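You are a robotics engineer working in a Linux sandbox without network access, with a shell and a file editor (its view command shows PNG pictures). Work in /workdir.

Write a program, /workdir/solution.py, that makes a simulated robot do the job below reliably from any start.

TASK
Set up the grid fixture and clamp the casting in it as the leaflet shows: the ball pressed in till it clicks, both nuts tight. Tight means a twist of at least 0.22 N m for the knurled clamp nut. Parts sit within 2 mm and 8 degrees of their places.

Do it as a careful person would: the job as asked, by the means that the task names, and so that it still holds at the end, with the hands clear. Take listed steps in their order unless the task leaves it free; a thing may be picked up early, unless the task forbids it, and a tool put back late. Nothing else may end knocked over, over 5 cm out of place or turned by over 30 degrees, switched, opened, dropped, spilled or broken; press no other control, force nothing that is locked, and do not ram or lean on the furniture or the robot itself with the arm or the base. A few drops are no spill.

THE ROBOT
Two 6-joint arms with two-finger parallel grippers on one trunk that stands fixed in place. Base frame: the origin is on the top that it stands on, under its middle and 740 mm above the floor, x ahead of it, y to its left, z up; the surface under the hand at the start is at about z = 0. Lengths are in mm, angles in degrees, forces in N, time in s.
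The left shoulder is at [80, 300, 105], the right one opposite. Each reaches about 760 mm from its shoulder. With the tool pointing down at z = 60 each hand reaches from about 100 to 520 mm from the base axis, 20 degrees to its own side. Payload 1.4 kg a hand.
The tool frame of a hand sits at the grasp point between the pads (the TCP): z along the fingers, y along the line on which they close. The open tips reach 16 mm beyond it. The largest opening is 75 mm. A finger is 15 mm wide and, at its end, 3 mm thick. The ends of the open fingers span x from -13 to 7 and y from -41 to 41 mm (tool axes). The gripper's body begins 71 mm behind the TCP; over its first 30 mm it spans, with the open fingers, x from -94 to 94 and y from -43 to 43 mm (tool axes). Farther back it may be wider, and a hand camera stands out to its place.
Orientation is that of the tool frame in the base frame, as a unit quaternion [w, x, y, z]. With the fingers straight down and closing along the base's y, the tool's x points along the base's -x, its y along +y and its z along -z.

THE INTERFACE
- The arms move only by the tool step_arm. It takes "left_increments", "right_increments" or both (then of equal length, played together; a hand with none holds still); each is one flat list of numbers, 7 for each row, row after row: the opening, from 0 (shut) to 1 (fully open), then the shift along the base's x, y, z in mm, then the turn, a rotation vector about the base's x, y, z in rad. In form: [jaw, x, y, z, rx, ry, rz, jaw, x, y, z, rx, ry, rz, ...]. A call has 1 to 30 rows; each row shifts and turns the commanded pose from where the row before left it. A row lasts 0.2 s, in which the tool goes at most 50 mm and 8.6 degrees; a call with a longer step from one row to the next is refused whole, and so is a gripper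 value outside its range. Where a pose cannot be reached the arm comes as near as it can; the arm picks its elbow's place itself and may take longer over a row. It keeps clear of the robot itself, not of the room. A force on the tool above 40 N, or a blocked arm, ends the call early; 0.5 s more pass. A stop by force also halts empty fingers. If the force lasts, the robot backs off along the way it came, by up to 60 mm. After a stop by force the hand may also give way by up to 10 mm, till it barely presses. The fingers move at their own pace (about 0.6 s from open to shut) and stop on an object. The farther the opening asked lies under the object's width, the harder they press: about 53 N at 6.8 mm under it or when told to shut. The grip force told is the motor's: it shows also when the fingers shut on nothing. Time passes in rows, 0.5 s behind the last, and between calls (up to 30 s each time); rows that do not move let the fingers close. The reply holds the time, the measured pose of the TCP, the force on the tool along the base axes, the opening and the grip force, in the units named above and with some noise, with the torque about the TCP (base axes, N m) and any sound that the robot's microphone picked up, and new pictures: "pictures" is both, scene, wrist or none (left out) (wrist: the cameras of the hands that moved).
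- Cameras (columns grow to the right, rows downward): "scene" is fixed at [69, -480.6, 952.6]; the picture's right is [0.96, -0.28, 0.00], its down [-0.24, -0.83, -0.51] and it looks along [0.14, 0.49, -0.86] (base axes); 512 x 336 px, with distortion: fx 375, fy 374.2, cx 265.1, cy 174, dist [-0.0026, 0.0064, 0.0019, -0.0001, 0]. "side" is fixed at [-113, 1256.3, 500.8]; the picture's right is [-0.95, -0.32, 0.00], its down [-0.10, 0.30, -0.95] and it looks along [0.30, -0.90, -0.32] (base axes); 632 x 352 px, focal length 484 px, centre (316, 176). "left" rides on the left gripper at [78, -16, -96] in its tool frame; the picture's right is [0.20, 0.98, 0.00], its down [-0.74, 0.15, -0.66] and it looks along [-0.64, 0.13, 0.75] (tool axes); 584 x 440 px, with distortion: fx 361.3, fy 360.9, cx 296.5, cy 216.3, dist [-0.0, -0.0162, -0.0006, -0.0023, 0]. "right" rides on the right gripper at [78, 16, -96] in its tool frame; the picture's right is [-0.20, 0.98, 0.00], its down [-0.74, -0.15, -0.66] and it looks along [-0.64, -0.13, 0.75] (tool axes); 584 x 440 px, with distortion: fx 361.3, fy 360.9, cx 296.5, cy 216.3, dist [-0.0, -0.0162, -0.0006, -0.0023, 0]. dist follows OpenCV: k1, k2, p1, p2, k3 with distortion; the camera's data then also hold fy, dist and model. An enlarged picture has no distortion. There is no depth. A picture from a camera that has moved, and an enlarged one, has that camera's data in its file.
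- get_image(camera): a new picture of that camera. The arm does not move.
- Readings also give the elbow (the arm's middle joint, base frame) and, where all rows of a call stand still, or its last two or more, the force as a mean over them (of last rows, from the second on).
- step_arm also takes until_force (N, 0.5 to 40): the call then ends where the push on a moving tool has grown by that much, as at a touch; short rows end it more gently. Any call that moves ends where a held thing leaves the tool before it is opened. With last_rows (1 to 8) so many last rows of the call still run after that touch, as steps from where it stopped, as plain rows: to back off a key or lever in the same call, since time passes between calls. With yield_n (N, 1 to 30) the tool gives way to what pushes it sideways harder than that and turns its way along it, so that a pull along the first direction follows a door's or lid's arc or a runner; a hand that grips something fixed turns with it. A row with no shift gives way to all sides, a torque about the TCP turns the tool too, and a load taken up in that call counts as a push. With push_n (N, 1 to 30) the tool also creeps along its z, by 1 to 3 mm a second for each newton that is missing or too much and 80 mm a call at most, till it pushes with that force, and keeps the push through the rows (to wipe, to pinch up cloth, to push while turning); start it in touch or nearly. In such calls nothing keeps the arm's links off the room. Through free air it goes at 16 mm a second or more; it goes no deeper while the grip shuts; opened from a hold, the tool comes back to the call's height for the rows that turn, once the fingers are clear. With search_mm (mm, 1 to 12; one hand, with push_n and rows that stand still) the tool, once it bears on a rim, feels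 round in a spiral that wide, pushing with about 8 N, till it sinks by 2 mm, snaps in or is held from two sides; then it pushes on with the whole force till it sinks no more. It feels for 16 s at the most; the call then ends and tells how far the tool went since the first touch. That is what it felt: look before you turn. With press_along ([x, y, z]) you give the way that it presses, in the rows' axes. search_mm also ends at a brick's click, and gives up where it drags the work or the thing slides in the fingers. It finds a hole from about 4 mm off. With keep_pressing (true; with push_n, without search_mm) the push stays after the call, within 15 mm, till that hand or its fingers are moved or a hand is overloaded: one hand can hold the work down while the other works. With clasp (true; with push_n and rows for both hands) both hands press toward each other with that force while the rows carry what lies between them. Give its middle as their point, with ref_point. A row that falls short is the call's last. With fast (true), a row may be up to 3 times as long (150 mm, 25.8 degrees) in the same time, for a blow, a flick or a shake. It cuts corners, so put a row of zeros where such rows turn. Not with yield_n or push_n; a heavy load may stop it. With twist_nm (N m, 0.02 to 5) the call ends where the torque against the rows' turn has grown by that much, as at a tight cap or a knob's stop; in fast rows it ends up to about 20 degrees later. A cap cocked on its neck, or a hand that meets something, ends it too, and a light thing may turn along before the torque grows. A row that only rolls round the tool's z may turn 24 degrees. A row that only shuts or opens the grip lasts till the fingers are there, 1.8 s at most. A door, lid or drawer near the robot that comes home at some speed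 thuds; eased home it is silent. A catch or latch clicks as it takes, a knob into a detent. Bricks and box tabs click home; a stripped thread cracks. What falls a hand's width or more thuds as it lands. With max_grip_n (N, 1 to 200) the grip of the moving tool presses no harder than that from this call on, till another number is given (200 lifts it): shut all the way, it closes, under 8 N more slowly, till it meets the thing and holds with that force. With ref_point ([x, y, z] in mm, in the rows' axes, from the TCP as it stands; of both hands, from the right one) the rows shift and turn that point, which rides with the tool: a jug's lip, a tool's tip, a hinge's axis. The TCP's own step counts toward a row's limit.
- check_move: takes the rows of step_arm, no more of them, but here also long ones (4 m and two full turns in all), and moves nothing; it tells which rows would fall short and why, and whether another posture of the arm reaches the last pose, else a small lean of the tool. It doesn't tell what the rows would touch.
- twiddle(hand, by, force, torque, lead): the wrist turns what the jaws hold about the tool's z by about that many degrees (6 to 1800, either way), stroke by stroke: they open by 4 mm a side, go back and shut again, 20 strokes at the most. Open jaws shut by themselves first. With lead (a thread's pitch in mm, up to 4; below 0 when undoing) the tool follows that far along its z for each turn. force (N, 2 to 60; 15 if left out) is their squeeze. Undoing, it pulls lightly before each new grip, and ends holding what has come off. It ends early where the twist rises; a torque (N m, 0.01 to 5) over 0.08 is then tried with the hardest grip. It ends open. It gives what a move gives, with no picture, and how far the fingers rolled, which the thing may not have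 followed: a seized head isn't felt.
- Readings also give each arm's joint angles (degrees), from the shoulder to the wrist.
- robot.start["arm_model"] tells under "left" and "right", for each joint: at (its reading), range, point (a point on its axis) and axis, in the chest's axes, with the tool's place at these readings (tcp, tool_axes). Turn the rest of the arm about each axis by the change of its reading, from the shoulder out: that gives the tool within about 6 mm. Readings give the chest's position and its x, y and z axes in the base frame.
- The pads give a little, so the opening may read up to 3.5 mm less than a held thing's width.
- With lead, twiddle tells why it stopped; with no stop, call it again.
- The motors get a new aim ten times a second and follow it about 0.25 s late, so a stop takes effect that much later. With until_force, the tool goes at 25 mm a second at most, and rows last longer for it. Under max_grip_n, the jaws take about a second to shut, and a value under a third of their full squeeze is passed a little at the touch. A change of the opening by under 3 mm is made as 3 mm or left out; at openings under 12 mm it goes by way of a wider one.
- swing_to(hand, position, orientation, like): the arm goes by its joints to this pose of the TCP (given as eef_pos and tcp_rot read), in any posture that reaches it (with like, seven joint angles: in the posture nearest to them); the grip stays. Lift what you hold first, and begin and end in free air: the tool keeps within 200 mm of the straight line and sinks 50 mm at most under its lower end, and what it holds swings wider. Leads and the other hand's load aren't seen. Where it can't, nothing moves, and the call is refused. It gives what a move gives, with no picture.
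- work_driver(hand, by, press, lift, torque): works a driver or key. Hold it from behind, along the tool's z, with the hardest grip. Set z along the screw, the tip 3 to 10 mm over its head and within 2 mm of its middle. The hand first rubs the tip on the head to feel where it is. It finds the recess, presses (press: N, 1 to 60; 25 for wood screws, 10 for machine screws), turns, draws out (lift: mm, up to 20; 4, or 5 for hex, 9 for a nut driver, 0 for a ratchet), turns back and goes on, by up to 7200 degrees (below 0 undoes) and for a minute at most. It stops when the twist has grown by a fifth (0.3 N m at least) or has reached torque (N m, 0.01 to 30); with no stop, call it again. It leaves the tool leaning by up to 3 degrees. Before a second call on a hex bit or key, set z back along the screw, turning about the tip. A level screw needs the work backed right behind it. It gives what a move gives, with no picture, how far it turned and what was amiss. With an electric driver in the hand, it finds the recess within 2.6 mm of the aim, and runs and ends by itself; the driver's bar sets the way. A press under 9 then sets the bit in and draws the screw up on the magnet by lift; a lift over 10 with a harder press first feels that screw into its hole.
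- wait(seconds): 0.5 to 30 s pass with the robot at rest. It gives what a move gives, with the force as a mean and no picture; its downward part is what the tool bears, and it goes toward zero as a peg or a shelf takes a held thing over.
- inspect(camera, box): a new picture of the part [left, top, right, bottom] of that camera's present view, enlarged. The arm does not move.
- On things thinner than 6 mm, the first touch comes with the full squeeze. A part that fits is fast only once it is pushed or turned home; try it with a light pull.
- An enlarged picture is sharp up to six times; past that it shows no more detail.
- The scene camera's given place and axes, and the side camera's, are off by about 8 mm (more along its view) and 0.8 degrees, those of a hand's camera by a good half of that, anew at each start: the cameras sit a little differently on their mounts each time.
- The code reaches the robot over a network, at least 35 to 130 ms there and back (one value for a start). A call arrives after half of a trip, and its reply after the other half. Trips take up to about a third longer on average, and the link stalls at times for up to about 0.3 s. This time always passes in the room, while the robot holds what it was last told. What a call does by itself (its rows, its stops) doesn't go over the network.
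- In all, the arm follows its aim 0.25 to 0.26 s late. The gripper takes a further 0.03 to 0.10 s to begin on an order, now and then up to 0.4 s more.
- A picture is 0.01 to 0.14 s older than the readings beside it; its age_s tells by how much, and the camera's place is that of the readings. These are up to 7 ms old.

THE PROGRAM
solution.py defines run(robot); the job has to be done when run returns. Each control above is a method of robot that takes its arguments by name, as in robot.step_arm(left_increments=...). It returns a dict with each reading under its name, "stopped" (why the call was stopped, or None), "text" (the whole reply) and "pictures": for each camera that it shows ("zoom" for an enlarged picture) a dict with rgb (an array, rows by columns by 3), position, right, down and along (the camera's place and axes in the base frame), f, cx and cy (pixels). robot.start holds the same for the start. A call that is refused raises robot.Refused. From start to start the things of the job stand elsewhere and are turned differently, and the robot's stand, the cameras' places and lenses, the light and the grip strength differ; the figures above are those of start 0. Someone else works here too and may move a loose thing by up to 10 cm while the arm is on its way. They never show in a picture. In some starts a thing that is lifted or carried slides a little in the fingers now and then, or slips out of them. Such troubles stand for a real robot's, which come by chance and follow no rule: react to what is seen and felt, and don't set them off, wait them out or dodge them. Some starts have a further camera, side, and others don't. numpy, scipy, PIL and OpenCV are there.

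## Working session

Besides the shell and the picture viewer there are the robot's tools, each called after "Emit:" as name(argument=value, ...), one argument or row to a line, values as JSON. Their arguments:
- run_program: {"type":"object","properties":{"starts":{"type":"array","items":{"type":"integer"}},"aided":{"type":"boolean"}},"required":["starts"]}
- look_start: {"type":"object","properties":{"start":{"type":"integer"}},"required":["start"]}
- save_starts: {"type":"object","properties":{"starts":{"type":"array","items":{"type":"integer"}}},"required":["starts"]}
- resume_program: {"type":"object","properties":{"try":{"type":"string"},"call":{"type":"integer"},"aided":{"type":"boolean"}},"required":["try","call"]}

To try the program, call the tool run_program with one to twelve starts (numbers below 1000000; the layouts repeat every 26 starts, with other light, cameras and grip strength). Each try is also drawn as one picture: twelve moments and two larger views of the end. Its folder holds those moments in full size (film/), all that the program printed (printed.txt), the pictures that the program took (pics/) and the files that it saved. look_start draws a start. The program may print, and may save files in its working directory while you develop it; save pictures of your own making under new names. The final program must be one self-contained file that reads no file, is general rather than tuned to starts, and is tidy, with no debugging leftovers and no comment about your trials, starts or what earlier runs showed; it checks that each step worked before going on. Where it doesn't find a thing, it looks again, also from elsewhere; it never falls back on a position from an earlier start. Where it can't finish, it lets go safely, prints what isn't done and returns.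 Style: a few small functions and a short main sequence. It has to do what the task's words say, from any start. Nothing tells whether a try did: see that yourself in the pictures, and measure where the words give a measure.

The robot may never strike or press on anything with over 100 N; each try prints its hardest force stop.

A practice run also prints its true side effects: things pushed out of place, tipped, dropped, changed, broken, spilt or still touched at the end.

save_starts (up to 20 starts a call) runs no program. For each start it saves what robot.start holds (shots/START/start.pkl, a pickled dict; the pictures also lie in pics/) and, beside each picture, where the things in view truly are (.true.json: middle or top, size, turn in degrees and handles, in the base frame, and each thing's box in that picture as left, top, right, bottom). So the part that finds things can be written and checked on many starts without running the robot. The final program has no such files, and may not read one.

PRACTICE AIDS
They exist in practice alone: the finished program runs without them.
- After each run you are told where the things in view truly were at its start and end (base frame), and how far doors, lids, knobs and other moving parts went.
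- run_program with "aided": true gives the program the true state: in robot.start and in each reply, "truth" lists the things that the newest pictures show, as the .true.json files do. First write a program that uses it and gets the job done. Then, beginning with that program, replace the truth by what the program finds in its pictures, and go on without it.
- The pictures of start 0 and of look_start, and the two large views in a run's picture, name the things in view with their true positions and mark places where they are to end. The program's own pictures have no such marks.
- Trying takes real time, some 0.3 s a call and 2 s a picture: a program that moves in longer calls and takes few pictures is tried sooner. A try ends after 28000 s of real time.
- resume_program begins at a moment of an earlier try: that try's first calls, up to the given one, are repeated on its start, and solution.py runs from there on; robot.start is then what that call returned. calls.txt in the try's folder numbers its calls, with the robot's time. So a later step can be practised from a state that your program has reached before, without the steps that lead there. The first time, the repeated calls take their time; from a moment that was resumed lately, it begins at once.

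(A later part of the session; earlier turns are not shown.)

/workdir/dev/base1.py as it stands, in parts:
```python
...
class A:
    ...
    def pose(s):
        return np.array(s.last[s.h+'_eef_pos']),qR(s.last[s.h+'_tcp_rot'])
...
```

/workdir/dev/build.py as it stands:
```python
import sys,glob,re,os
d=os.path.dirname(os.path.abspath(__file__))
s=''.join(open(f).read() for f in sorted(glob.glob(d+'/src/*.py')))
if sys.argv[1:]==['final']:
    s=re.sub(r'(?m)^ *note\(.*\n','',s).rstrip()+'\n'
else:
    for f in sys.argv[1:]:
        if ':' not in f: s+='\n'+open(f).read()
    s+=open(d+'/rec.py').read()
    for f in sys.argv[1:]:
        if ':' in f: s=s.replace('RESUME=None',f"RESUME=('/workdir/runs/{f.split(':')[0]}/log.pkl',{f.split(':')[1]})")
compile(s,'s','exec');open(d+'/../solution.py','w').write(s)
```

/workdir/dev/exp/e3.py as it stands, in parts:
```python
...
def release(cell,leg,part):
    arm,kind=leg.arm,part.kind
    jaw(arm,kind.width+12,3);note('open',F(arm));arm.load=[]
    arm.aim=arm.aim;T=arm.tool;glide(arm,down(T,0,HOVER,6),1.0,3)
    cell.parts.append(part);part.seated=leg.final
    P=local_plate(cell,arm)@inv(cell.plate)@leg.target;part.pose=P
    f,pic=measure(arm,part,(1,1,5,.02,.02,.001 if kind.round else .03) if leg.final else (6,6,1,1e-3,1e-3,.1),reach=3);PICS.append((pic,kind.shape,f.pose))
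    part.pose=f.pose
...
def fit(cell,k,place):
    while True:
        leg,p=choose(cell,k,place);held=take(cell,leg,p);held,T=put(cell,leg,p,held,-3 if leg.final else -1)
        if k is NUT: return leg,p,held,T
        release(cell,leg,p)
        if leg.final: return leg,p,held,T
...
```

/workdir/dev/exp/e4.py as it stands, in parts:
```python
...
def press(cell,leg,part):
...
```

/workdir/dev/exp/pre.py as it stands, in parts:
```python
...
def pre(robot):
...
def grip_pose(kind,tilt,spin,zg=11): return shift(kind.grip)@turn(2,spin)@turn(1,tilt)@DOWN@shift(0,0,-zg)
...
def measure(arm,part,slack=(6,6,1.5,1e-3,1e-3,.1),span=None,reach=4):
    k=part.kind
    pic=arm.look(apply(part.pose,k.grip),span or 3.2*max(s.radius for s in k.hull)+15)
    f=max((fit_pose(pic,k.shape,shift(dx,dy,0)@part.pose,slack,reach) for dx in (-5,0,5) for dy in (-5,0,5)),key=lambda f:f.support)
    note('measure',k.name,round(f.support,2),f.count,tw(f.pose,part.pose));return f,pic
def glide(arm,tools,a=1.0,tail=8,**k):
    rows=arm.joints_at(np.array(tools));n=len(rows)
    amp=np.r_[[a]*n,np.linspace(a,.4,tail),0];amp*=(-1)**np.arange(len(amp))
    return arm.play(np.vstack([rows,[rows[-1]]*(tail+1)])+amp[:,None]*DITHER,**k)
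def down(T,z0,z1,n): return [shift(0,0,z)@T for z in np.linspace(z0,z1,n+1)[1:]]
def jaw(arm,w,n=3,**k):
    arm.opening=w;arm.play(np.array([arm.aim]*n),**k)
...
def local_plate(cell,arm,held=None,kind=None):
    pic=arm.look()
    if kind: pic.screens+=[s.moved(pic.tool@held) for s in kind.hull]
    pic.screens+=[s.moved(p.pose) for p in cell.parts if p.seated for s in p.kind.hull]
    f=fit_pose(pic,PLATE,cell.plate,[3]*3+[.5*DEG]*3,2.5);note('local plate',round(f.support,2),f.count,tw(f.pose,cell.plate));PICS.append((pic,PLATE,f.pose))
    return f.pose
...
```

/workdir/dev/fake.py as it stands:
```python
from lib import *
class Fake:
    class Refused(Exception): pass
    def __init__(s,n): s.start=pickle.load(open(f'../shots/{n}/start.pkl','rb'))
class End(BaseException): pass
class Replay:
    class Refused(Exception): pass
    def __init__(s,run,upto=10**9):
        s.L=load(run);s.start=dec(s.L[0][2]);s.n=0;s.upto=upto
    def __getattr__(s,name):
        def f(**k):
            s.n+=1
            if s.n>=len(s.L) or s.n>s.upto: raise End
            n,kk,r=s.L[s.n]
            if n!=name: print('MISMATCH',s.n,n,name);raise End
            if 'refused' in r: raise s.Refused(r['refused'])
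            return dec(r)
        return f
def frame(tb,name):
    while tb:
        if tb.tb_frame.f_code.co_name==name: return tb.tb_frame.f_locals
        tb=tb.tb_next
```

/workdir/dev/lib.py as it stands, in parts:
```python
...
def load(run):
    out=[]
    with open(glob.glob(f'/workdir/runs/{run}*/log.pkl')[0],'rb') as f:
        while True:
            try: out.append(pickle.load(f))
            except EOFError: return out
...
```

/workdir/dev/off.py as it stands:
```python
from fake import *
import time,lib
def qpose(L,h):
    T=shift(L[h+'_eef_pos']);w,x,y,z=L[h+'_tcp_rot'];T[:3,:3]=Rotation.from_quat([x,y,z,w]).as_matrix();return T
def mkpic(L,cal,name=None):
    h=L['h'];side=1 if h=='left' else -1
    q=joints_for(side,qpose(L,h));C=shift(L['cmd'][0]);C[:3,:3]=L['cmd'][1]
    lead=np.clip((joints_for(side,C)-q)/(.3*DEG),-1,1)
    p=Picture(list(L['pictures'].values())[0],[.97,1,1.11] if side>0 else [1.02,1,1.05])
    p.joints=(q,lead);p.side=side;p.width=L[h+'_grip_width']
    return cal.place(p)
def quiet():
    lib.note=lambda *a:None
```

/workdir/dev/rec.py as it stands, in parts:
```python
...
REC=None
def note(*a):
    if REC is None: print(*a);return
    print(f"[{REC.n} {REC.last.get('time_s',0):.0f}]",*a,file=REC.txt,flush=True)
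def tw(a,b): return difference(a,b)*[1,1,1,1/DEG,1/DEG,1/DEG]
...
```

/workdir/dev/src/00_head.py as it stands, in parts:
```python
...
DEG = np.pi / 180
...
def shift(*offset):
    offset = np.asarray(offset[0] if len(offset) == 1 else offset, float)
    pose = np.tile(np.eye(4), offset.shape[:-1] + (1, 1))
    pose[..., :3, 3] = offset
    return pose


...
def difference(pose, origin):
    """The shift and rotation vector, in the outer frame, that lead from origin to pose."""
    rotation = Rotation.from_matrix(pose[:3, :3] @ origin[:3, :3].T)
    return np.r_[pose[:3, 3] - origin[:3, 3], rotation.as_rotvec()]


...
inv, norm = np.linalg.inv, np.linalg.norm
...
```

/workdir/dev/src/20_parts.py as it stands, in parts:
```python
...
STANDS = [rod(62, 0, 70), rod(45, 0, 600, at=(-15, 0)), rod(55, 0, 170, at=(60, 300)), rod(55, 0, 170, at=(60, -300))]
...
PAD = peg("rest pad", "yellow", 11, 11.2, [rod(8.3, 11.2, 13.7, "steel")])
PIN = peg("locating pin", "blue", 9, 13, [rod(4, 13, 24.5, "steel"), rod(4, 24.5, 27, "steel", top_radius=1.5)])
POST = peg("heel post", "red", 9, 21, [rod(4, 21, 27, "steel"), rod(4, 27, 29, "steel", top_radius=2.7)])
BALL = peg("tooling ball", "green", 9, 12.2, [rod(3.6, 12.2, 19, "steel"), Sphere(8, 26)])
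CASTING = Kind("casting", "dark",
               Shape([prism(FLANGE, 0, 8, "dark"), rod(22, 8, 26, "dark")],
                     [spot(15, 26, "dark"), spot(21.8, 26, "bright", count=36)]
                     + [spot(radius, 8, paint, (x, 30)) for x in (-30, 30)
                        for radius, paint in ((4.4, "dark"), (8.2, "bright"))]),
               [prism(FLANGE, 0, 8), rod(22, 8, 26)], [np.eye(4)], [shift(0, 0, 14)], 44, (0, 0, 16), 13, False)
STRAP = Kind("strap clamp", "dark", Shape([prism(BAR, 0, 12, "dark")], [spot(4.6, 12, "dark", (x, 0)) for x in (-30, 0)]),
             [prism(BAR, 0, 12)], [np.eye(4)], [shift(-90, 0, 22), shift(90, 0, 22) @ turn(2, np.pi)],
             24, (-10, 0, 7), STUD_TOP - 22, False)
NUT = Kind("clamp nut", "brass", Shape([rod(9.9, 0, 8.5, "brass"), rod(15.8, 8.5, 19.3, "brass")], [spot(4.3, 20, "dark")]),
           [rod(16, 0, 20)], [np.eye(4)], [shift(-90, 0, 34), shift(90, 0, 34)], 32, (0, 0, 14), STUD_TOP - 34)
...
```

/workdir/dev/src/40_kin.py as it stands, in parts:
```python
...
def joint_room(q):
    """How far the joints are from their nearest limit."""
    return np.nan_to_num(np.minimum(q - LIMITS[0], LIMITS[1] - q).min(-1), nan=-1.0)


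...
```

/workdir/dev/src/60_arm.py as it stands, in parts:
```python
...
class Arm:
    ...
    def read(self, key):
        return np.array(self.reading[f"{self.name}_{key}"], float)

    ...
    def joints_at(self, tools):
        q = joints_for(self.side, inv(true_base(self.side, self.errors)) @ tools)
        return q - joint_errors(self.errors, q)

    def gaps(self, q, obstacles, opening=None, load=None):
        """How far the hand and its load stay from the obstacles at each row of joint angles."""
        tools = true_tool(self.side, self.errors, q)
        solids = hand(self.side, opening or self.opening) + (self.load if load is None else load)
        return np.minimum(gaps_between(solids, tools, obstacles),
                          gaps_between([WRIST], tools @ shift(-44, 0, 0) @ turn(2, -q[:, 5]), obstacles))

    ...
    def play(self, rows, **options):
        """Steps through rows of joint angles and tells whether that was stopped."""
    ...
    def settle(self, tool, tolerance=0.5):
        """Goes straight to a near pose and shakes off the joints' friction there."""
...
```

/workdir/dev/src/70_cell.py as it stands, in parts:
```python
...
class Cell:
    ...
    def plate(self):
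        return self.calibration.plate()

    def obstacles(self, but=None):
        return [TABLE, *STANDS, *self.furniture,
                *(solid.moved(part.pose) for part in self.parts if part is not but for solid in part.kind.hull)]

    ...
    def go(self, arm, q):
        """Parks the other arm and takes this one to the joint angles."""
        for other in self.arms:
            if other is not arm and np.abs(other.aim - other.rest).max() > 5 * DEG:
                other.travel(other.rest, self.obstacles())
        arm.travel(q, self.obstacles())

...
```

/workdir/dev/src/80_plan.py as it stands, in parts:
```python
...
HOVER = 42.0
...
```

View /workdir/runs/013_start0/film.png

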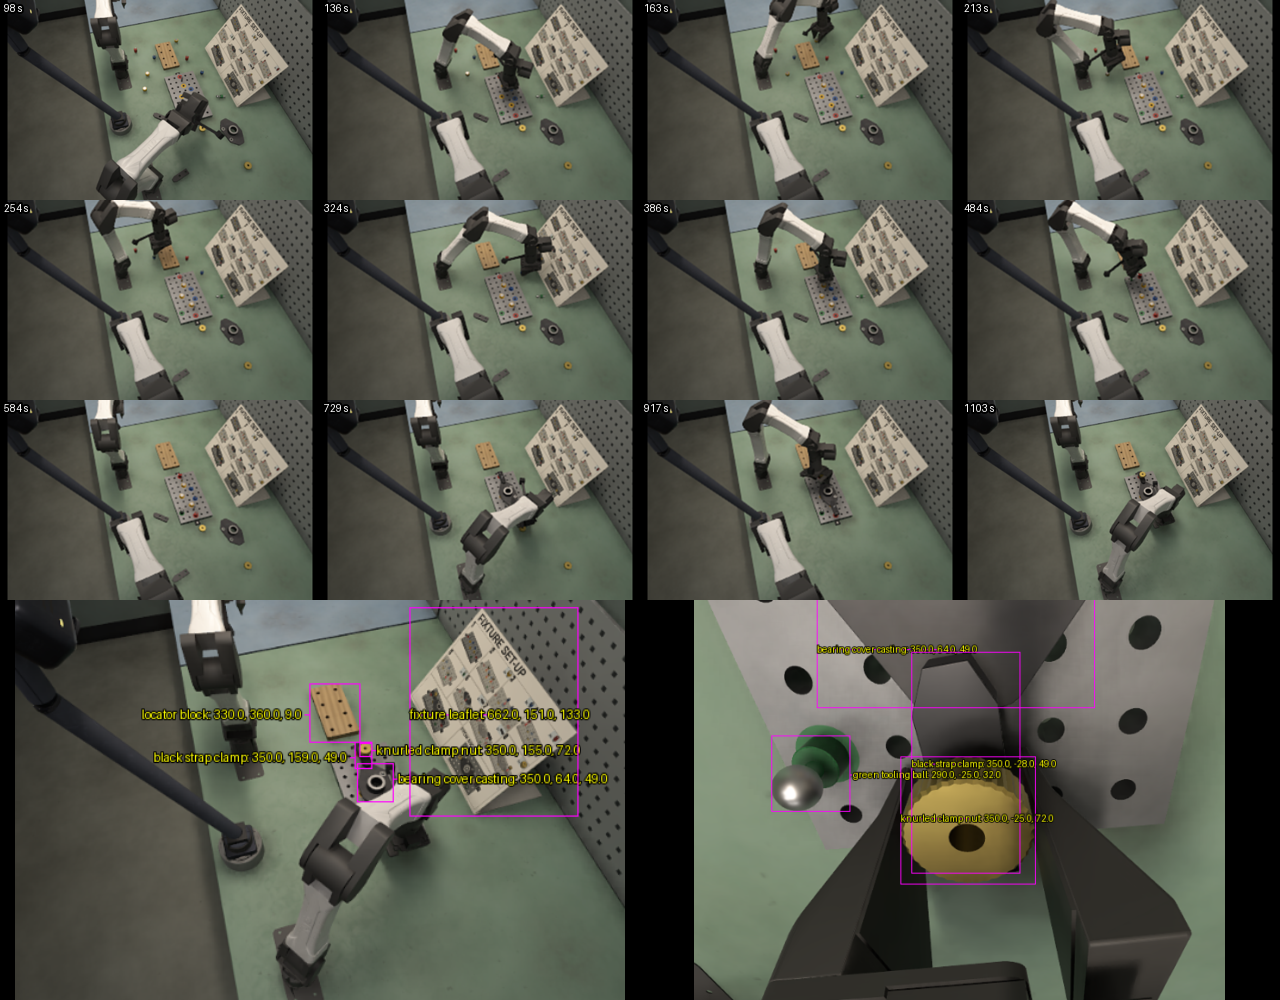

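```bash
cd /workdir/dev; cat > exp/e5.py <<'EOF'
def best_arc(cell,P):
    best=None
    spins=DEG*np.arange(720,-1,-5)
    for arm in cell.arms:
        for tilt in DEG*np.arange(-25,26,5):
            q=arm.joints_at(P@grip_pose(NUT,np.full(len(spins),tilt),spins))
            ok=joint_room(q)>5*DEG
            ok[ok]=arm.gaps(q[ok],cell.obstacles()[:len(STANDS)+1+len(cell.furniture)][-2:],50,[])>20
            edges=np.flatnonzero(np.diff(np.r_[0,ok,0]))
            for a,b in edges.reshape(-1,2):
                sc=min(b-a,40)-abs(tilt)/DEG*.5
                if best is None or sc>best[0]:
                    cut=max(0,b-a-40)//2
                    best=(sc,arm,tilt,spins[a+cut:b-cut])
    note('arc',best[0],best[1].name,best[2]/DEG,best[3][[0,-1]]/DEG)
    return best[1:]
def TQ(arm): return arm.read('wrist_force'),arm.read('wrist_torque'),arm.read('grip_width'),(arm.aim-arm.joints)/DEG
def screw(cell,p):
    arm,tilt,spins=best_arc(cell,p.pose)
    G=grip_pose(NUT,np.full(len(spins),tilt),spins)
    arm.opening=52
    T=p.pose@G[0]
    cell.go(arm,arm.joints_at(shift(0,0,HOVER)@T));arm.settle(shift(0,0,HOVER)@T,9)
    P=local_plate(cell,arm)@inv(cell.plate)@(cell.plate@min(NUT.places,key=lambda x:norm((cell.plate@x-p.pose)[:3,3])))
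    p.pose=shift(0,0,6)@P
    f,_=measure(arm,p,(1,1,4,.02,.02,1e-3));p.pose=f.pose
    glide(arm,down(p.pose@G[0],HOVER,0,8),1.1,8)
    tight=0
    for i in range(16):
        note('at grip',tw(arm.tool,p.pose@G[0]),TQ(arm))
        jaw(arm,0,4)
        for part in (G[:20],G[20:]):
            st=glide(arm,[shift(0,0,-2)@p.pose@g for g in part],.6,1,twist_nm=0.3)
            note('  turned',st,tw(arm.tool,p.pose@part[-1]),TQ(arm),arm.reading['text'].split('chest axes')[-1][-100:] if st else '')
            if st: break
        if st:
            tight+=1
            arm.play(np.array([arm.aim]*3));note('  rest',TQ(arm))
        k=np.argmin([norm(difference(arm.tool,p.pose@g)[3:]) for g in G])
        jaw(arm,52,3)
        glide(arm,[p.pose@g for g in G[k::-1]],.7,6);arm.aim=arm.joints
        f,_=measure(arm,p,(1,1,4,.02,.02,1e-3),reach=2);p.pose=f.pose
        note('stroke',i,'of',k*5,'height',(inv(P)@p.pose)[:3,3])
        if tight>=3: break
    glide(arm,down(p.pose@G[0],0,HOVER,6),1.0,3)
def run(robot):
    cell=pre(robot);L,R=cell.arms
    for k in (PAD,PIN,POST,BALL):
        for place in k.places: leg,p,held,T=fit(cell,k,place)
    note('BALL IN')
    press(cell,leg,p)
    for k in (CASTING,STRAP):
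        for place in k.places: leg,p,held,T=fit(cell,k,place)
    note('STRAPS ON')
    for place in NUT.places:
        leg,p,held,T=fit(cell,NUT,place);arm=leg.arm
        release(cell,leg,p)
        screw(cell,p)
EOF
python3 build.py exp/pre.py exp/e3.py exp/e4.py exp/e5.py 013_start0:299
```

```text
(no output)
```

Emit:
resume_program(
  try="013_start0",
  call=299,
)

```text
start 0: the program ran to its end; ended at 1220 s after 127 calls; force stops 0; side effects: none; picture: runs/014_start0/film.png
truly, at the start (base frame, mm): yellow rest pad middle [415.0, 449.0, 14.0], turned -64.0 degrees; yellow rest pad middle [190.0, 254.0, 14.0], turned -18.0 degrees; yellow rest pad middle [154.0, 162.0, 14.0], turned 31.0 degrees; blue locating pin middle [473.0, 181.0, 21.0], turned 113.0 degrees; blue locating pin middle [255.0, 358.0, 21.0], turned 153.0 degrees; red heel post middle [428.0, 298.0, 22.0], turned -160.0 degrees; red heel post middle [166.0, 434.0, 22.0], turned -19.0 degrees; bearing cover casting middle [490.0, -173.0, 13.0], turned 104.0 degrees; black strap clamp middle [194.0, -298.0, 6.0], turned -164.0 degrees; black strap clamp middle [189.0, -10.0, 6.0], turned 139.0 degrees; green tooling ball middle [514.0, 18.0, 9.0], turned 165.0 degrees; knurled clamp nut middle [359.0, -123.0, 10.0], turned 37.0 degrees; knurled clamp nut middle [482.0, -339.0, 10.0], turned -157.0 degrees; locator block middle [330.0, 360.0, 9.0], turned -90.0 degrees; fixture leaflet middle [662.0, 151.0, 133.0], turned -89.0 degrees
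truly, at the end (base frame, mm): yellow rest pad middle [320.0, 65.0, 22.0], turned -83.0 degrees; yellow rest pad middle [350.0, 5.0, 22.0], turned -118.0 degrees; yellow rest pad middle [350.0, 125.0, 22.0], turned -9.0 degrees; blue locating pin middle [380.0, 35.0, 29.0], turned 128.0 degrees; blue locating pin middle [380.0, 95.0, 29.0], turned 146.0 degrees; red heel post middle [350.0, 185.0, 30.0], turned 110.0 degrees; red heel post middle [350.0, -55.0, 30.0], turned -179.0 degrees; bearing cover casting middle [350.0, 65.0, 49.0], turned -90.0 degrees; black strap clamp middle [350.0, -28.0, 49.0], turned 90.0 degrees; black strap clamp middle [350.0, 159.0, 49.0], turned -90.0 degrees; green tooling ball middle [290.0, -25.0, 32.0], turned -116.0 degrees; knurled clamp nut middle [350.0, 155.0, 65.0], turned -27.0 degrees; knurled clamp nut middle [350.0, -25.0, 72.0], turned -58.0 degrees; fixture leaflet middle [662.0, 151.0, 133.0], turned -89.0 degrees; locator block middle [330.0, 360.0, 9.0], turned -90.0 degrees
^^^^^^^^^^^^^^^^^^^^^^^^^^^^^^^^^^^^
  File "solution.py", line 689, in call
    self.reading = {**self.reading, **getattr(self.robot, control)(**arguments)}
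                                      ~~~~~~~~~~~~~~~~~~~~~~~~~~~~^^^^^^^^^^^^^
  File "solution.py", line 1165, in f
    else: r=getattr(s._r,name)(**k)
            ~~~~~~~~~~~~~~~~~~^^^^^
           ~~~~~~~~~~~~^^
Refused: row 1 steps farther than a row can; nothing moved

calls 426 real 392 cpu 26
```

```bash
cd /workdir; sed -n '/^\[299/,$p' runs/014_start0/notes.txt | grep -v -E '^(left|right|time|chest)' | sed 's/array//g' | cut -c1-260
```

```text
[299 795]   down [ 0.17  0.88  5.86 -0.67 -0.76  0.56] (([-0.8,  0.2,  3.3]), (30.9), (53.7))
[300 818] open (([0.4, 0.1, 0.3]), (43.8), (0.))
[302 0] local plate 1.0 300 [ 0.07 -0.26  0.16 -0.01  0.03 -0.03]
[303 0] measure clamp nut 0.72 217 [ 0.38 -0.9   5.73 -0.74 -0.67 -0.  ]
[303 0] arc 40.0 left 0.0 [520. 325.]
[306 0] local plate 1.0 324 [-0.1   1.1  -0.41  0.09 -0.03 -0.04]
[307 0] measure clamp nut 0.68 200 [-0.67 -0.03  0.5   0.48  1.66 -0.  ]
[308 836] at grip [-0.03 -0.62  1.38 -0.31 -0.16 -0.15] (([-1. , -0.5, -0.8]), ([-0.03, -0.05,  0.  ]), (51.9), ([-0.01,  0.19,  0.03,  0.02, -0.26, -0.17]))
[310 843]   turned False [-0.28 -0.51  0.76 -0.23  0.02  0.87] (([ 1.3, -1.3,  1.1]), ([ 0.1 , -0.16,  0.07]), (30.3), ([-0.08,  0.12,  0.48, -0.51, -0.25,  0.74])) 
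[311 848]   turned False [ 0.12 -0.4  -0.3  -0.07  0.35  1.12] (([ 0.3, -0.9,  1.3]), ([-0.2 , -0.3 ,  0.03]), (30.3), ([-0.06, -0.42,  0.99, -0.79, -0.29,  1.02])) 
[315 0] measure clamp nut 0.7 197 [ 0.41  0.06 -0.34 -0.05 -0.56  0.  ]
[315 0] stroke 0 of 195 height [-0.05 -0.25  6.16]
[315 0] at grip [-0.8  -1.1  -0.15 -0.07  0.71 -0.15] (([ 0.8, -0.2, -0.1]), ([-0.03,  0.  , -0.03]), (52.5), ([0., 0., 0., 0., 0., 0.]))
[317 868]   turned False [-0.84  0.72 -0.64 -0.55  0.54  1.18] (([ 0.3, -0.9,  0.4]), ([ 0.19, -0.09,  0.06]), (30.9), ([-0.37,  0.02,  0.23, -0.5 , -0.74,  0.65])) 
[318 875]   turned False [ 0.68  0.38 -1.44 -0.08  0.76  1.2 ] (([ 2.8, -1.4,  1. ]), ([-0.35, -0.45, -0.02]), (31.2), ([-0.25, -0.78,  1.22, -1.  , -0.5 ,  0.82])) 
[322 0] measure clamp nut 0.69 196 [ 0.06  0.07 -0.93  0.   -0.26  0.  ]
[322 0] stroke 1 of 195 height [-0.12 -0.19  5.23]
[322 0] at grip [ 0.44  0.45  0.25  0.14  0.28 -0.07] (([ 0.5, -0.2,  0.5]), ([-0.01,  0.02, -0.02]), (52.2), ([0., 0., 0., 0., 0., 0.]))
[324 894]   > step_arm stopped in row 19 (left hand): the torque grew by the amount asked; the commanded pose is now the measured one ['stopped in row 19 (left hand): the torque grew by the amount asked; the commanded pose is now the measured one']
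[324 894]   turned True [ 0.23 -0.27  0.09 -0.69 -0.12 15.76] (([-3.7,  0.3,  1.1]), ([-0.06, -0.11, -0.08]), (30.3), ([0., 0., 0., 0., 0., 0.]))  row 19 (left hand): the torque grew by the amount asked; the commanded pose is now the measured one
[325 895]   rest (([-1.7,  1. , -0.2]), ([ 0.04, -0.11,  0.01]), (30.3), ([-0.01, -0.04,  0.06, -0.02,  0.  , -0.01]))
[328 0] measure clamp nut 0.71 201 [ 0.23  0.28 -0.37 -0.05 -0.11 -0.  ]
[328 0] stroke 2 of 80 height [-0.39  0.04  4.86]
[328 0] at grip [-0.71 -0.56 -1.05  0.01  0.26  0.25] (([-1.3,  0.6, -0.4]), ([ 0.  , -0.01,  0.02]), (52.2), ([0., 0., 0., 0., 0., 0.]))
[330 911]   turned False [-0.46  0.3  -1.42 -0.37  0.42  1.29] (([ 1.1, -0.5, -0.1]), ([ 0.11, -0.12,  0.04]), (30.9), ([-0.27, -0.08,  0.21, -0.35, -0.53,  0.89])) 
[331 916]   turned False [ 0.09 -0.15 -1.92  0.09  0.68  1.12] (([ 3.1, -1.4,  1.2]), ([-0.09, -0.05,  0.03]), (30.9), ([-0.1 , -0.76,  1.05, -0.88, -0.32,  0.97])) 
[335 0] measure clamp nut 0.69 196 [ 0.11 -0.19 -0.43 -0.01 -0.05  0.  ]
[335 0] stroke 3 of 195 height [-0.19  0.15  4.43]
[335 0] at grip [ 0.1   0.75 -0.1   0.15  0.12  0.25] (([ 3.1, -1.4,  0.2]), ([0.02, 0.06, 0.04]), (51.9), ([0., 0., 0., 0., 0., 0.]))
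[337 936]   turned False [ 0.24 -1.27 -0.85 -0.59 -0.08  0.97] (([ 0.6, -0.3, -0.3]), ([ 0.01, -0.07,  0.03]), (30.3), ([-0.12,  0.15,  0.09,  0.07, -0.53,  0.79])) 
[338 944]   turned False [-1.02 -1.4  -1.39 -0.27  0.92  0.84] (([-0.7,  0.3,  0.7]), ([-0.04, -0.07,  0.06]), (30.3), ([-0.05, -0.64,  1.1 , -1.06, -0.75,  0.75])) 
[342 0] measure clamp nut 0.69 199 [ 0.05  0.09 -0.78  0.14 -0.08  0.  ]
[342 0] stroke 4 of 195 height [-0.28  0.2   3.66]
[342 0] at grip [-0.02 -0.9   1.09 -0.2  -0.09 -0.08] (([ 1.4, -1. ,  1.5]), ([0.05, 0.01, 0.01]), (52.2), ([0., 0., 0., 0., 0., 0.]))
[344 962]   turned False [-1.07  0.32  0.47 -0.73  0.08  1.29] (([ 0.1, -0.1,  0.9]), ([0.06, 0.1 , 0.09]), (30.9), ([-0.31,  0.51, -0.18, -0.14, -0.72,  0.85])) 
[345 967]   turned False [-0.4  -0.59 -0.18 -0.08  0.4   0.93] (([ 0.4, -0.6,  1. ]), ([-0.29, -0.39, -0.01]), (30.9), ([-0.02, -0.34,  0.93, -0.85, -0.32,  0.89])) 
[349 0] measure clamp nut 0.69 196 [-0.36 -0.12 -0.59 -0.06  0.21 -0.  ]
[349 0] stroke 5 of 195 height [-0.16 -0.16  3.07]
[349 0] at grip [-0.84  1.41  0.28  0.06 -0.01  0.5 ] (([ 2. , -0.3,  0.7]), ([ 0.02, -0.01,  0.03]), (51.9), ([0., 0., 0., 0., 0., 0.]))
[351 988]   turned False [ 0.57 -1.13 -0.55 -0.64 -0.08  0.64] (([ 0.4,  0.9, -0.4]), ([ 0.01, -0.06,  0.06]), (30.3), ([-0.14,  0.13,  0.21,  0.02, -0.57,  0.44])) 
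[352 994]   turned False [-0.9  -2.22 -0.73 -0.4   0.9   0.42] (([ 1.2, -0.7, -0.1]), ([-0.13, -0.24,  0.  ]), (30.3), ([-0.01, -0.58,  1.19, -1.11, -0.85,  0.38])) 
[356 0] measure clamp nut 0.7 200 [ 0.18 -0.17 -0.77 -0.04 -0.13  0.  ]
[356 0] stroke 6 of 195 height [0.   0.01 2.3 ]
[356 0] at grip [ 0.05 -0.33  0.29  0.04  0.22 -0.17] (([ 1.3, -0.4, -0.2]), ([ 0.03,  0.02, -0.02]), (52.2), ([0., 0., 0., 0., 0., 0.]))
[358 1016]   turned False [-0.71 -0.24 -0.29 -0.63  0.52  1.18] (([ 1.1, -0.6,  0.9]), ([-0.02,  0.02,  0.03]), (30.9), ([-0.29, -0.05,  0.43, -0.58, -0.81,  0.75])) 
[359 1024]   turned False [-0.71 -0.38 -0.86  0.06  0.73  0.58] (([-0.5,  0.3,  0.3]), ([-0.09, -0.16, -0.01]), (30.9), ([-0.04, -0.54,  1.03, -1.1 , -0.38,  0.51])) 
[363 0] measure clamp nut 0.66 193 [-0.07  0.48 -0.86  0.02  0.2  -0.  ]
[363 0] stroke 7 of 195 height [-0.48 -0.05  1.44]
[363 0] at grip [-2.17  0.26  1.22 -0.1  -0.21  0.08] (([ 0.1,  0. , -1. ]), ([ 0.01,  0.01, -0.02]), (51.9), ([0., 0., 0., 0., 0., 0.]))
[365 1043]   turned False [-0.17 -0.9   0.89 -0.55  0.19  0.88] (([ 0.3, -0.8,  0.1]), ([ 0.17, -0.17,  0.02]), (30.3), ([-0.16,  0.06,  0.59, -0.58, -0.61,  0.64])) 
[366 1048]   turned False [ 0.14 -0.87  0.43  0.12  1.1   1.23] (([ 2.8, -1.3,  2.5]), ([-0.21, -0.15,  0.09]), (30.6), ([-0.11, -1.13,  2.08, -1.91, -0.54,  1.05])) 
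[370 0] measure clamp nut 0.67 187 [-0.09 -0.29 -0.68  0.09 -0.17  0.  ]
[370 0] stroke 8 of 195 height [-0.19 -0.14  0.76]
[370 0] at grip [ 1.42 -0.44 -0.05 -0.16  0.13 -0.17] (([ 1.8, -0.6,  0.1]), ([-0.02,  0.02, -0.03]), (52.5), ([0., 0., 0., 0., 0., 0.]))
[372 1067]   turned False [ 0.1  -0.4  -0.43 -0.75 -0.13  1.27] (([ 0.1, -0.1,  0.3]), ([ 0.08, -0.05,  0.06]), (30.9), ([-0.27,  0.38, -0.16,  0.18, -0.65,  0.89])) 
[373 1072]   turned False [ 0.05 -0.62 -1.22 -0.15  0.65  1.23] (([ 1.7, -1.8,  0.5]), ([-0.08, -0.12,  0.07]), (30.9), ([-0.12, -0.66,  1.12, -0.9 , -0.52,  1.04])) 
[377 0] measure clamp nut 0.64 186 [-0.09 -0.14 -0.61 -0.06  0.08  0.  ]
[377 0] stroke 9 of 195 height [-0.06 -0.24  0.14]
[377 0] at grip [-0.44  0.52  0.98  0.19 -0.16  0.08] (([ 2.4, -0.5,  0.1]), ([ 0.03,  0.02, -0.02]), (51.9), ([0., 0., 0., 0., 0., 0.]))
[379 1092]   turned False [ 0.34 -0.18  0.61 -0.66 -0.06  1.28] (([ 0.5, -0.2,  0.3]), ([ 0.03, -0.07,  0.01]), (30.6), ([-0.28,  0.28,  0.24, -0.19, -0.6 ,  0.87])) 
[380 1097]   turned False [-0.62 -1.39 -0.03 -0.15  0.68  1.43] (([ 0.5, -1.3,  0. ]), ([-0.36, -0.37,  0.07]), (30.3), ([-0.  , -0.64,  1.37, -1.19, -0.54,  1.41])) 
[384 0] measure clamp nut 0.65 188 [ 0.17  0.32 -0.67  0.07 -0.13  0.  ]
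[384 0] stroke 10 of 195 height [-0.37 -0.06 -0.53]
[384 0] at grip [-1.24  0.23  1.18 -0.2   0.01  0.07] (([-0.3, -0.6,  0.4]), ([ 0.01, -0.03, -0.02]), (52.5), ([0., 0., 0., 0., 0., 0.]))
[386 1116]   turned False [ 0.14 -0.4   0.32 -0.81  0.2   1.29] (([0. , 0.2, 0.3]), ([ 0.08, -0.06,  0.06]), (30.9), ([-0.34,  0.13,  0.37, -0.34, -0.84,  0.81])) 
[387 1122]   > step_arm stopped in row 19 (left hand): the torque grew by the amount asked; the commanded pose is now the measured one ['stopped in row 19 (left hand): the torque grew by the amount asked; the commanded pose is now the measured one']
[387 1122]   turned True [-1.19 -2.43 -0.42 -0.89  0.47 12.01] (([-1.6,  2.2, -0.3]), ([-0.04,  0.08, -0.01]), (30.3), ([0., 0., 0., 0., 0., 0.]))  row 19 (left hand): the torque grew by the amount asked; the commanded pose is now the measured one
[388 1124]   rest (([-0.6,  1.5,  0.4]), ([-0.06, -0.01,  0.05]), (30.3), ([-0.02,  0.02, -0.01, -0.02,  0.  , -0.18]))
[392 0] measure clamp nut 0.66 188 [-0.22 -0.22 -0.48  0.14 -0.06  0.  ]
[392 0] stroke 11 of 185 height [-0.15 -0.29 -1.01]
[392 0] at grip [ 0.05 -0.04 -1.72 -0.18  0.47 -0.49] (([ 1.1, -0.9, -0.2]), ([-0.01,  0.02, -0.05]), (52.2), ([0., 0., 0., 0., 0., 0.]))
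[394 1142]   > step_arm stopped in row 20 (left hand): the held thing left the tool; the commanded pose is now the measured one ['stopped in row 20 (left hand): the held thing left the tool; the commanded pose is now the measured one']
[394 1142]   turned True [24.5  -7.8  -2.1  -2.77 -5.6   5.  ] (([ 0.5, -0.2,  0.2]), ([-0.07, -0.08, -0.02]), (0.), ([0., 0., 0., 0., 0., 0.])) pped in row 20 (left hand): the held thing left the tool; the commanded pose is now the measured one
[395 1143]   rest (([-0.5,  0.7, -1. ]), ([-0.02, -0.05, -0.01]), (0.), ([-0.05, -0.08,  0.13, -0.49, -0.12, -0.04]))
[398 0] measure clamp nut 0.64 186 [ 0.22  0.06  0.32 -0.15 -0.11  0.  ]
[398 0] stroke 12 of 90 height [-0.21 -0.07 -0.7 ]
[399 1154] leg clamp nut 18.1 right tilt -10 spins 350 180 to 0 [361.64 -19.89  56.  ] 1.0
[403 0] measure clamp nut 0.81 227 [-0.99 -0.35  0.41 -0.    0.    0.  ]
[404 1171] at grip [ 0.19  0.05  0.48 -0.25 -0.13  0.19] (([-2.1,  0.1,  0.5]), (51.6), (0.2))
[405 1173] shut [ 0.19 -0.09  0.58 -0.25 -0.13  0.19] (([-0.6, -0.1,  0.2]), (30.9), (52.8))
[406 1174] lifted [-2.42  0.54 31.07 -0.21  1.4   0.31] (([-3.2, -0.8, -2.4]), (30.9), (52.8))
[409 0] in hand 0.85 207 [-0.42 -0.07  0.29  0.16 -0.69 -0.79] origin [ 2.39  0.07 25.61]
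[410 0] local plate 1.0 258 [-0.28  0.36 -0.31 -0.    0.09  0.08]
[411 1188] hover [-0.57 -0.13 12.45 -0.17  0.04  0.02] (([ 0.9,  1.3, -0.3]), (30.9), (52.7))
[412 1193]   down [ 0.09  0.17  6.68  0.7  -0.44 -0.02] (([-0.8, -1.3,  2.1]), (30.9), (53.1))
[413 1195] open (([ 0.3, -0.4,  1.4]), (44.1), (0.1))
[415 0] local plate 1.0 306 [-0.96  0.44  0.06  0.03  0.09  0.21]
[416 0] measure clamp nut 0.76 208 [ 0.12 -0.15  6.45 -0.2  -0.3   0.  ]
[416 0] arc 37.5 left -5.0 [500. 305.]
[424 0] local plate 1.0 218 [-0.28 -0.64 -0.57  0.02 -0.3  -0.09]
[425 0] measure clamp nut 0.0 0 [-5. -5.  0.  0.  0.  0.]
[426 0] REFUSED step_arm row 1 steps farther than a row can; nothing moved
[426 0] Traceback (most recent call last):
  File "solution.py", line 1182, in run
    try: _run(REC)
         ~~~~^^^^^
  File "solution.py", line 1141, in run
    screw(cell,p)
    ~~~~~^^^^^^^^
  File "solution.py", line 1110, in screw
    glide(arm,down(p.pose@G[0],HOVER,0,8),1.1,8)
    ~~~~~^^^^^^^^^^^^^^^^^^^^^^^^^^^^^^^^^^^^^^^
  File "solution.py", line 969, in glide
    return arm.play(np.vstack([rows,[rows[-1]]*(tail+1)])+amp[:,None]*DITHER,**k)
           ~~~~~~~~^^^^^^^^^^^^^^^^^^^^^^^^^^^^^^^^^^^^^^^^^^^^^^^^^^^^^^^^^^^^^^
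  File "solution.py", line 706, in play
    self.call("step_arm", pictures="none", **{f"{self.name}_increments": np.ravel(steps).tolist()}, **options)
    ~~~~~~~~~^^^^^^^^^^^^^^^^^^^^^^^^^^^^^^^^^^^^^^^^^^^^^^^^^^^^^^^^^^^^^^^^^^^^^^^^^^^^^^^^^^^^^^^^^^^^^^^^^
  File "solution.py", line 689, in call
    self.reading = {**self.reading, **getattr(self.robot, control)(**arguments)}
                                      ~~~~~~~~~~~~~~~~~~~~~~~~~~~~^^^^^^^^^^^^^
  File "solution.py", line 1165, in f
    else: r=getattr(s._r,name)(**k)
            ~~~~~~~~~~~~~~~~~~^^^^^
           ~~~~~~~~~~~~^^
Refused: row 1 steps farther than a row can; nothing moved
```

```bash
cd /workdir/dev; cat > t16.py <<'EOF'
from off import *
L=load(sys.argv[1])
for i in range(int(sys.argv[2]),int(sys.argv[3])):
    n,k,r=L[i]
    if 'refused' in r: print(i,n,r);continue
    h='left' if 'left_increments' in k else 'right' if 'right_increments' in k else None
    if h: 
        a=np.array(k[h+'_increments']).reshape(-1,7)
        print(i,h,len(a),a[:,1:4].sum(0),'pos',r[h+'_eef_pos'],'q',r[h+'_joint angles'],r['time_s'],r['stopped'])
    else: print(i,n,k)
EOF
python3 t16.py 014 413 427
```

```text
413 right 3 [0. 0. 0.] pos [357.5, -33.1, 87.5] q [43.8, 31.8, 0.0, 71.3, 73.1, 82.9, -50.5] 1194.6 None
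414 right 10 [ 0.71 -0.34 50.56] pos [358.4, -33.3, 132.4] q [43.7, 32.5, 0.0, 60.0, 83.1, 82.9, -50.6] 1197.3 None
415 get_image {'camera': 'right'}
416 inspect {'camera': 'right', 'box': [187, 21, 410, 189]}
417 right 26 [-241.07 -479.09  132.67] pos [119.5, -510.1, 264.6] q [-73.3, -24.7, 0.0, 94.1, 76.0, 91.2, 0.3] 1203.7 None
418 left 27 [ 236.25 -533.81 -130.19] pos [420.8, 151.1, 186.9] q [17.5, 24.6, 0.0, 59.9, 87.6, 92.9, 73.2] 1208.5 None
419 left 22 [0. 0. 0.] pos [421.7, 150.5, 184.7] q [17.9, 23.8, 0.0, 61.5, 86.0, 93.8, 73.8] 1213.5 None
420 left 30 [ -68.31 -170.74  -54.34] pos [403.1, 78.5, 167.6] q [28.4, 29.1, 0.0, 57.6, 87.7, 94.0, 82.0] 1215.7 None
421 left 8 [-0.22 -1.14  1.81] pos [405.0, 75.8, 164.3] q [28.8, 29.0, 0.0, 58.5, 86.4, 94.6, 82.3] 1217.9 None
422 left 30 [-51.93 -97.67 -31.35] pos [390.5, 47.0, 159.7] q [33.2, 31.0, 0.0, 56.3, 87.9, 94.6, 86.0] 1219.3 None
423 left 1 [ 0.1   0.48 -0.78] pos [390.5, 47.0, 159.7] q [33.2, 31.0, 0.0, 56.4, 87.8, 94.6, 86.0] 1220.1 None
424 get_image {'camera': 'left'}
425 inspect {'camera': 'left', 'box': [189, 0, 465, 208]}
426 step_arm {'refused': 'row 1 steps farther than a row can; nothing moved', 'pictures': {}}
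```

```bash
cd /workdir/dev; cat > exp/e6.py <<'EOF'
_glide=glide
class Cut(Exception): pass
def glide(arm,tools,*a,**k):
    if REC.n==386 and not CUT:
        CUT.append((arm,sys._getframe(1).f_locals));raise Cut
    return _glide(arm,tools,*a,**k)
import sys
CUT=[]
_run5=run
def run(robot):
    try: _run5(robot)
    except Cut: pass
    arm,v=CUT[0];p,G,cell=v['p'],v['G'],v['cell']
    def Gs(s): return grip_pose(NUT,0.,s*DEG)
    glide(arm,[shift(0,0,-2)@p.pose@Gs(s) for s in range(420,374,-5)],.6,1)
    jaw(arm,52,3)
    glide(arm,[p.pose@Gs(s) for s in range(380,481,5)],.7,6);arm.aim=arm.joints
    jaw(arm,0,4)
    for s in range(476,400,-4):
        arm.play(arm.joints_at(np.array([p.pose@Gs(s)]*3)))
        note(s,tw(arm.tool,p.pose@Gs(s)),TQ(arm))
        if norm(tw(arm.tool,p.pose@Gs(s))[:3])>7: break
    jaw(arm,52,3)
    glide(arm,[p.pose@Gs(s) for s in range(s,441,5)],.7,6);arm.aim=arm.joints
    note('UNDO')
    jaw(arm,0,4)
    for s in range(442,480,2):
        arm.play(arm.joints_at(np.array([p.pose@Gs(s)]*3)))
        note(s,tw(arm.tool,p.pose@Gs(s)),TQ(arm))
        if norm(tw(arm.tool,p.pose@Gs(s))[:3])>7: break
    jaw(arm,52,3)
EOF
python3 build.py exp/pre.py exp/e3.py exp/e4.py exp/e5.py exp/e6.py 014_start0:386
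```

```text
(no output)
```

Emit:
resume_program(
  try="014_start0",
  call=386,
)

```text
start 0: the program ran to its end; ended at 1206 s after 46 calls; force stops 0; side effects: none; picture: runs/015_start0/film.png
truly, at the start (base frame, mm): yellow rest pad middle [415.0, 449.0, 14.0], turned -64.0 degrees; yellow rest pad middle [190.0, 254.0, 14.0], turned -18.0 degrees; yellow rest pad middle [154.0, 162.0, 14.0], turned 31.0 degrees; blue locating pin middle [473.0, 181.0, 21.0], turned 113.0 degrees; blue locating pin middle [255.0, 358.0, 21.0], turned 153.0 degrees; red heel post middle [428.0, 298.0, 22.0], turned -160.0 degrees; red heel post middle [166.0, 434.0, 22.0], turned -19.0 degrees; bearing cover casting middle [490.0, -173.0, 13.0], turned 104.0 degrees; black strap clamp middle [194.0, -298.0, 6.0], turned -164.0 degrees; black strap clamp middle [189.0, -10.0, 6.0], turned 139.0 degrees; green tooling ball middle [514.0, 18.0, 9.0], turned 165.0 degrees; knurled clamp nut middle [359.0, -123.0, 10.0], turned 37.0 degrees; knurled clamp nut middle [482.0, -339.0, 10.0], turned -157.0 degrees; locator block middle [330.0, 360.0, 9.0], turned -90.0 degrees; fixture leaflet middle [662.0, 151.0, 133.0], turned -89.0 degrees
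truly, at the end (base frame, mm): blue locating pin middle [380.0, 35.0, 29.0], turned 128.0 degrees; blue locating pin middle [380.0, 95.0, 29.0], turned 146.0 degrees; red heel post middle [350.0, 185.0, 30.0], turned 110.0 degrees; bearing cover casting middle [350.0, 65.0, 49.0], turned -90.0 degrees; black strap clamp middle [349.0, -28.0, 49.0], turned 91.0 degrees; black strap clamp middle [350.0, 159.0, 49.0], turned -90.0 degrees; green tooling ball middle [290.0, -25.0, 32.0], turned -116.0 degrees; knurled clamp nut middle [350.0, 155.0, 65.0], turned 9.0 degrees; knurled clamp nut middle [482.0, -339.0, 10.0], turned -157.0 degrees; locator block middle [330.0, 360.0, 9.0], turned -90.0 degrees; fixture leaflet middle [662.0, 151.0, 133.0], turned -89.0 degrees
calls 432 real 165 cpu 24
```

```bash
cd /workdir; sed -n '/^\[386/,$p' runs/015_start0/notes.txt | grep -v -E '^(left|right|time|chest)' | sed 's/array//g' | cut -c1-260
```

```text
[386 1116]   turned False [ 0.14 -0.4   0.32 -0.81  0.2   1.29] (([0. , 0.2, 0.3]), ([ 0.08, -0.06,  0.06]), (30.9), ([-0.34,  0.13,  0.37, -0.34, -0.84,  0.81])) 
[391 1153] 476 [-0.27 -0.52 -0.11 -0.18  0.01  1.88] (([ 0.8, -1.3, -0.5]), ([0.2 , 0.16, 0.17]), (30.9), ([-0.11,  0.27, -0.46,  0.19, -0.21,  1.72]))
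[392 1155] 472 [-0.21 -0.59 -0.25 -0.4  -0.32  2.25] (([-2., -1., -1.]), ([0.27, 0.12, 0.13]), (30.9), ([-0.16,  0.64, -0.97,  0.72, -0.3 ,  2.03]))
[393 1156] 468 [-0.54 -0.62 -0.28 -0.39 -0.12  2.05] (([-2.3,  0.1, -0.1]), ([0.17, 0.01, 0.2 ]), (30.9), ([-0.15,  0.49, -0.8 ,  0.51, -0.36,  1.83]))
[394 1157] 464 [-0.47 -0.45 -0.29 -0.47  0.06  2.13] (([-3.9, -0.1, -0.5]), ([ 0.2 , -0.04,  0.2 ]), (30.9), ([-0.23,  0.35, -0.64,  0.36, -0.5 ,  1.79]))
[395 1158] 460 [-0.59 -0.59 -0.28 -0.41  0.04  2.54] (([-3.2,  0.9,  0.3]), ([0.15, 0.05, 0.26]), (30.9), ([-0.22,  0.38, -0.68,  0.36, -0.43,  2.22]))
[396 1159] 456 [-0.38 -0.76 -0.26 -0.46  0.    2.76] (([-1.8, -0.9,  0.1]), ([ 0.08, -0.03,  0.24]), (30.9), ([-0.25,  0.37, -0.65,  0.4 , -0.47,  2.4 ]))
[397 1161] 452 [-0.43 -0.56 -0.33 -0.51 -0.03  3.1 ] (([-2.7,  0.2, -0.2]), ([0.17, 0.05, 0.34]), (30.9), ([-0.31,  0.45, -0.77,  0.49, -0.5 ,  2.66]))
[398 1162] 448 [-0.45 -0.48 -0.32 -0.45  0.06  3.55] (([-5.7,  0. ,  0.3]), ([0.3 , 0.06, 0.39]), (30.9), ([-0.37,  0.36, -0.66,  0.35, -0.49,  3.05]))
[399 1163] 444 [-0.56 -0.51 -0.27 -0.61  0.04  4.  ] (([-3.2, -1.3,  0. ]), ([0.1 , 0.01, 0.39]), (30.9), ([-0.48,  0.45, -0.78,  0.46, -0.63,  3.38]))
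[400 1164] 440 [-0.58 -0.45 -0.24 -0.56 -0.09  3.98] (([-1.5,  0.4, -0.3]), ([0.14, 0.03, 0.43]), (30.9), ([-0.44,  0.52, -0.83,  0.56, -0.52,  3.41]))
[401 1165] 436 [-0.8  -0.38 -0.2  -0.6   0.01  4.66] (([-4.1,  0.4, -0.6]), ([0.08, 0.04, 0.5 ]), (30.9), ([-0.56,  0.49, -0.8 ,  0.48, -0.61,  3.96]))
[402 1167] 432 [-0.81 -0.32 -0.15 -0.78 -0.09  4.05] (([-3.4,  0.5,  0.2]), ([ 0.19, -0.05,  0.43]), (30.9), ([-0.55,  0.6 , -0.9 ,  0.65, -0.71,  3.36]))
[403 1168] 428 [-1.34 -0.39 -0.04 -0.69  0.01  3.19] (([-4.4,  1.1, -0.7]), ([ 0.13, -0.04,  0.27]), (30.9), ([-0.39,  0.53, -0.79,  0.49, -0.67,  2.66]))
[404 1169] 424 [-0.83 -0.77 -0.   -0.65 -0.12  2.26] (([-2. ,  0.6,  0.2]), ([ 0.07, -0.07,  0.17]), (30.6), ([-0.24,  0.44, -0.63,  0.51, -0.57,  1.91]))
[405 1170] 420 [-0.07 -0.67 -0.01 -0.76 -0.33  2.64] (([-3. ,  0.4,  0. ]), ([ 0.04, -0.09,  0.27]), (30.3), ([-0.32,  0.51, -0.68,  0.74, -0.57,  2.19]))
[406 1171] 416 [ 0.33 -0.98 -0.06 -0.9  -0.17  3.81] (([-2.5, -0.2, -0.4]), ([ 0.19, -0.1 ,  0.39]), (30.3), ([-0.53,  0.28, -0.37,  0.59, -0.77,  3.14]))
[407 1173] 412 [ 0.61 -1.43  0.13 -0.81 -0.44  4.72] (([-2.8, -0.6,  0.5]), ([ 0.1 , -0.13,  0.56]), (30.3), ([-0.51,  0.31, -0.34,  0.72, -0.57,  4.09]))
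[408 1174] 408 [ 0.44 -1.39 -0.11 -0.66 -0.19  5.35] (([-0.6, -0.3,  0.3]), ([ 0.13, -0.24,  0.59]), (30.3), ([-0.56,  0.02,  0.03,  0.41, -0.56,  4.66]))
[409 1175] 404 [ 0.47 -1.61 -0.21 -0.71 -0.15  5.59] (([-2. , -0.7,  0. ]), ([ 0.18, -0.38,  0.63]), (30.3), ([-0.58, -0.08,  0.18,  0.38, -0.62,  4.88]))
[411 1180] UNDO
[413 1183] 442 [ 0.29 -0.76  0.79 -0.1  -0.15 -1.67] (([ 3.8, -0.8,  2.3]), ([-0.02,  0.1 , -0.13]), (30.3), ([ 0.19, -0.02,  0.25, -0.04, -0.02, -1.4 ]))
[414 1184] 444 [ 0.25 -1.13  0.75 -0.01 -0.12 -2.46] (([ 2.3, -0.3,  1.5]), ([-0.08,  0.09, -0.25]), (30.3), ([ 0.31, -0.13,  0.42, -0.13,  0.06, -2.01]))
[415 1185] 446 [ 0.45 -1.21  0.69 -0.03 -0.21 -3.2 ] (([ 3.2, -0.3,  1.3]), ([-0.12,  0.05, -0.33]), (30.3), ([ 0.4 , -0.13,  0.42, -0.03,  0.08, -2.66]))
[416 1186] 448 [ 0.85 -1.11  0.58  0.05 -0.19 -3.59] (([ 3.4, -0.7,  3.1]), ([ 0.01,  0.01, -0.4 ]), (30.3), ([ 0.44, -0.29,  0.62, -0.12,  0.16, -3.01]))
[417 1188] 450 [ 0.97 -1.21  0.58  0.14 -0.05 -3.98] (([ 2.3, -0.2,  2.3]), ([-0.1 ,  0.03, -0.41]), (30.3), ([ 0.5 , -0.51,  0.91, -0.34,  0.19, -3.35]))
[418 1189] 452 [ 0.96 -1.08  0.55  0.   -0.26 -4.26] (([ 3.4, -0.1,  2. ]), ([-0.18,  0.02, -0.46]), (30.3), ([ 0.49, -0.3 ,  0.64, -0.04,  0.14, -3.64]))
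[419 1190] 454 [ 0.97 -0.96  0.64 -0.02 -0.36 -3.97] (([2.9, 0. , 2.1]), ([-0.25, -0.06, -0.44]), (30.3), ([ 0.44, -0.19,  0.53,  0.07,  0.15, -3.4 ]))
[420 1191] 456 [ 0.97 -0.96  0.56  0.06 -0.33 -3.79] (([ 3.6, -1.2,  2.5]), ([-0.27, -0.08, -0.39]), (30.3), ([ 0.44, -0.26,  0.6 ,  0.01,  0.22, -3.21]))
[421 1193] 458 [ 0.89 -0.84  0.61  0.04 -0.31 -3.5 ] (([ 3.5, -1.5,  2.8]), ([-0.07,  0.1 , -0.41]), (30.3), ([ 0.38, -0.23,  0.57,  0.  ,  0.19, -2.98]))
[422 1194] 460 [ 0.9  -0.81  0.67  0.01 -0.3  -3.09] (([ 3.7, -1.4,  0.3]), ([-0.21,  0.02, -0.37]), (30.3), ([ 0.31, -0.22,  0.56, -0.01,  0.15, -2.64]))
[423 1195] 462 [ 1.05 -0.74  0.58 -0.02 -0.16 -3.24] (([2.8, 0.5, 0.9]), ([-0.38, -0.24, -0.29]), (30.3), ([ 0.28, -0.38,  0.74, -0.14,  0.07, -2.84]))
[424 1196] 464 [ 1.08 -0.71  0.6   0.05 -0.02 -3.16] (([ 3.3, -0.7,  2.6]), ([-0.43, -0.24, -0.31]), (30.3), ([ 0.27, -0.54,  0.94, -0.35,  0.09, -2.77]))
[425 1197] 466 [ 1.17 -0.42  0.56  0.01 -0.   -2.83] (([ 3.1, -0.5,  1.7]), ([-0.32, -0.12, -0.28]), (30.3), ([ 0.2 , -0.53,  0.91, -0.33,  0.05, -2.54]))
[426 1198] 468 [ 1.2  -0.31  0.55 -0.09 -0.22 -2.61] (([ 3.4, -0.5,  3.8]), ([-0.05,  0.  , -0.23]), (30.3), ([ 0.16, -0.28,  0.6 , -0.02,  0.02, -2.38]))
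[427 1200] 470 [ 1.2  -0.28  0.57  0.08 -0.05 -2.54] (([1.7, 0. , 1.3]), ([-0.37, -0.29, -0.24]), (30.3), ([ 0.18, -0.49,  0.86, -0.3 ,  0.13, -2.28]))
[428 1201] 472 [ 1.15 -0.17  0.62  0.05 -0.03 -2.32] (([2.2, 0.5, 2.1]), ([-0.32, -0.23, -0.16]), (30.3), ([ 0.14, -0.46,  0.83, -0.31,  0.09, -2.11]))
[429 1202] 474 [ 0.75 -0.18  0.46  0.1   0.13 -2.21] (([2.1, 0. , 1.7]), ([-0.45, -0.25, -0.19]), (30.3), ([ 0.15, -0.54,  0.88, -0.44,  0.09, -1.99]))
[430 1203] 476 [ 0.73  0.19  0.47  0.01 -0.1  -1.84] (([ 1.3, -0.3,  0.4]), ([ 0.07,  0.13, -0.18]), (30.3), ([ 0.08, -0.24,  0.49, -0.11,  0.07, -1.72]))
[431 1205] 478 [ 0.76  0.03  0.51  0.11 -0.16 -2.  ] (([1.8, 0.4, 1.5]), ([-0.31, -0.31, -0.14]), (30.3), ([ 0.14, -0.26,  0.55, -0.12,  0.2 , -1.8 ]))
```

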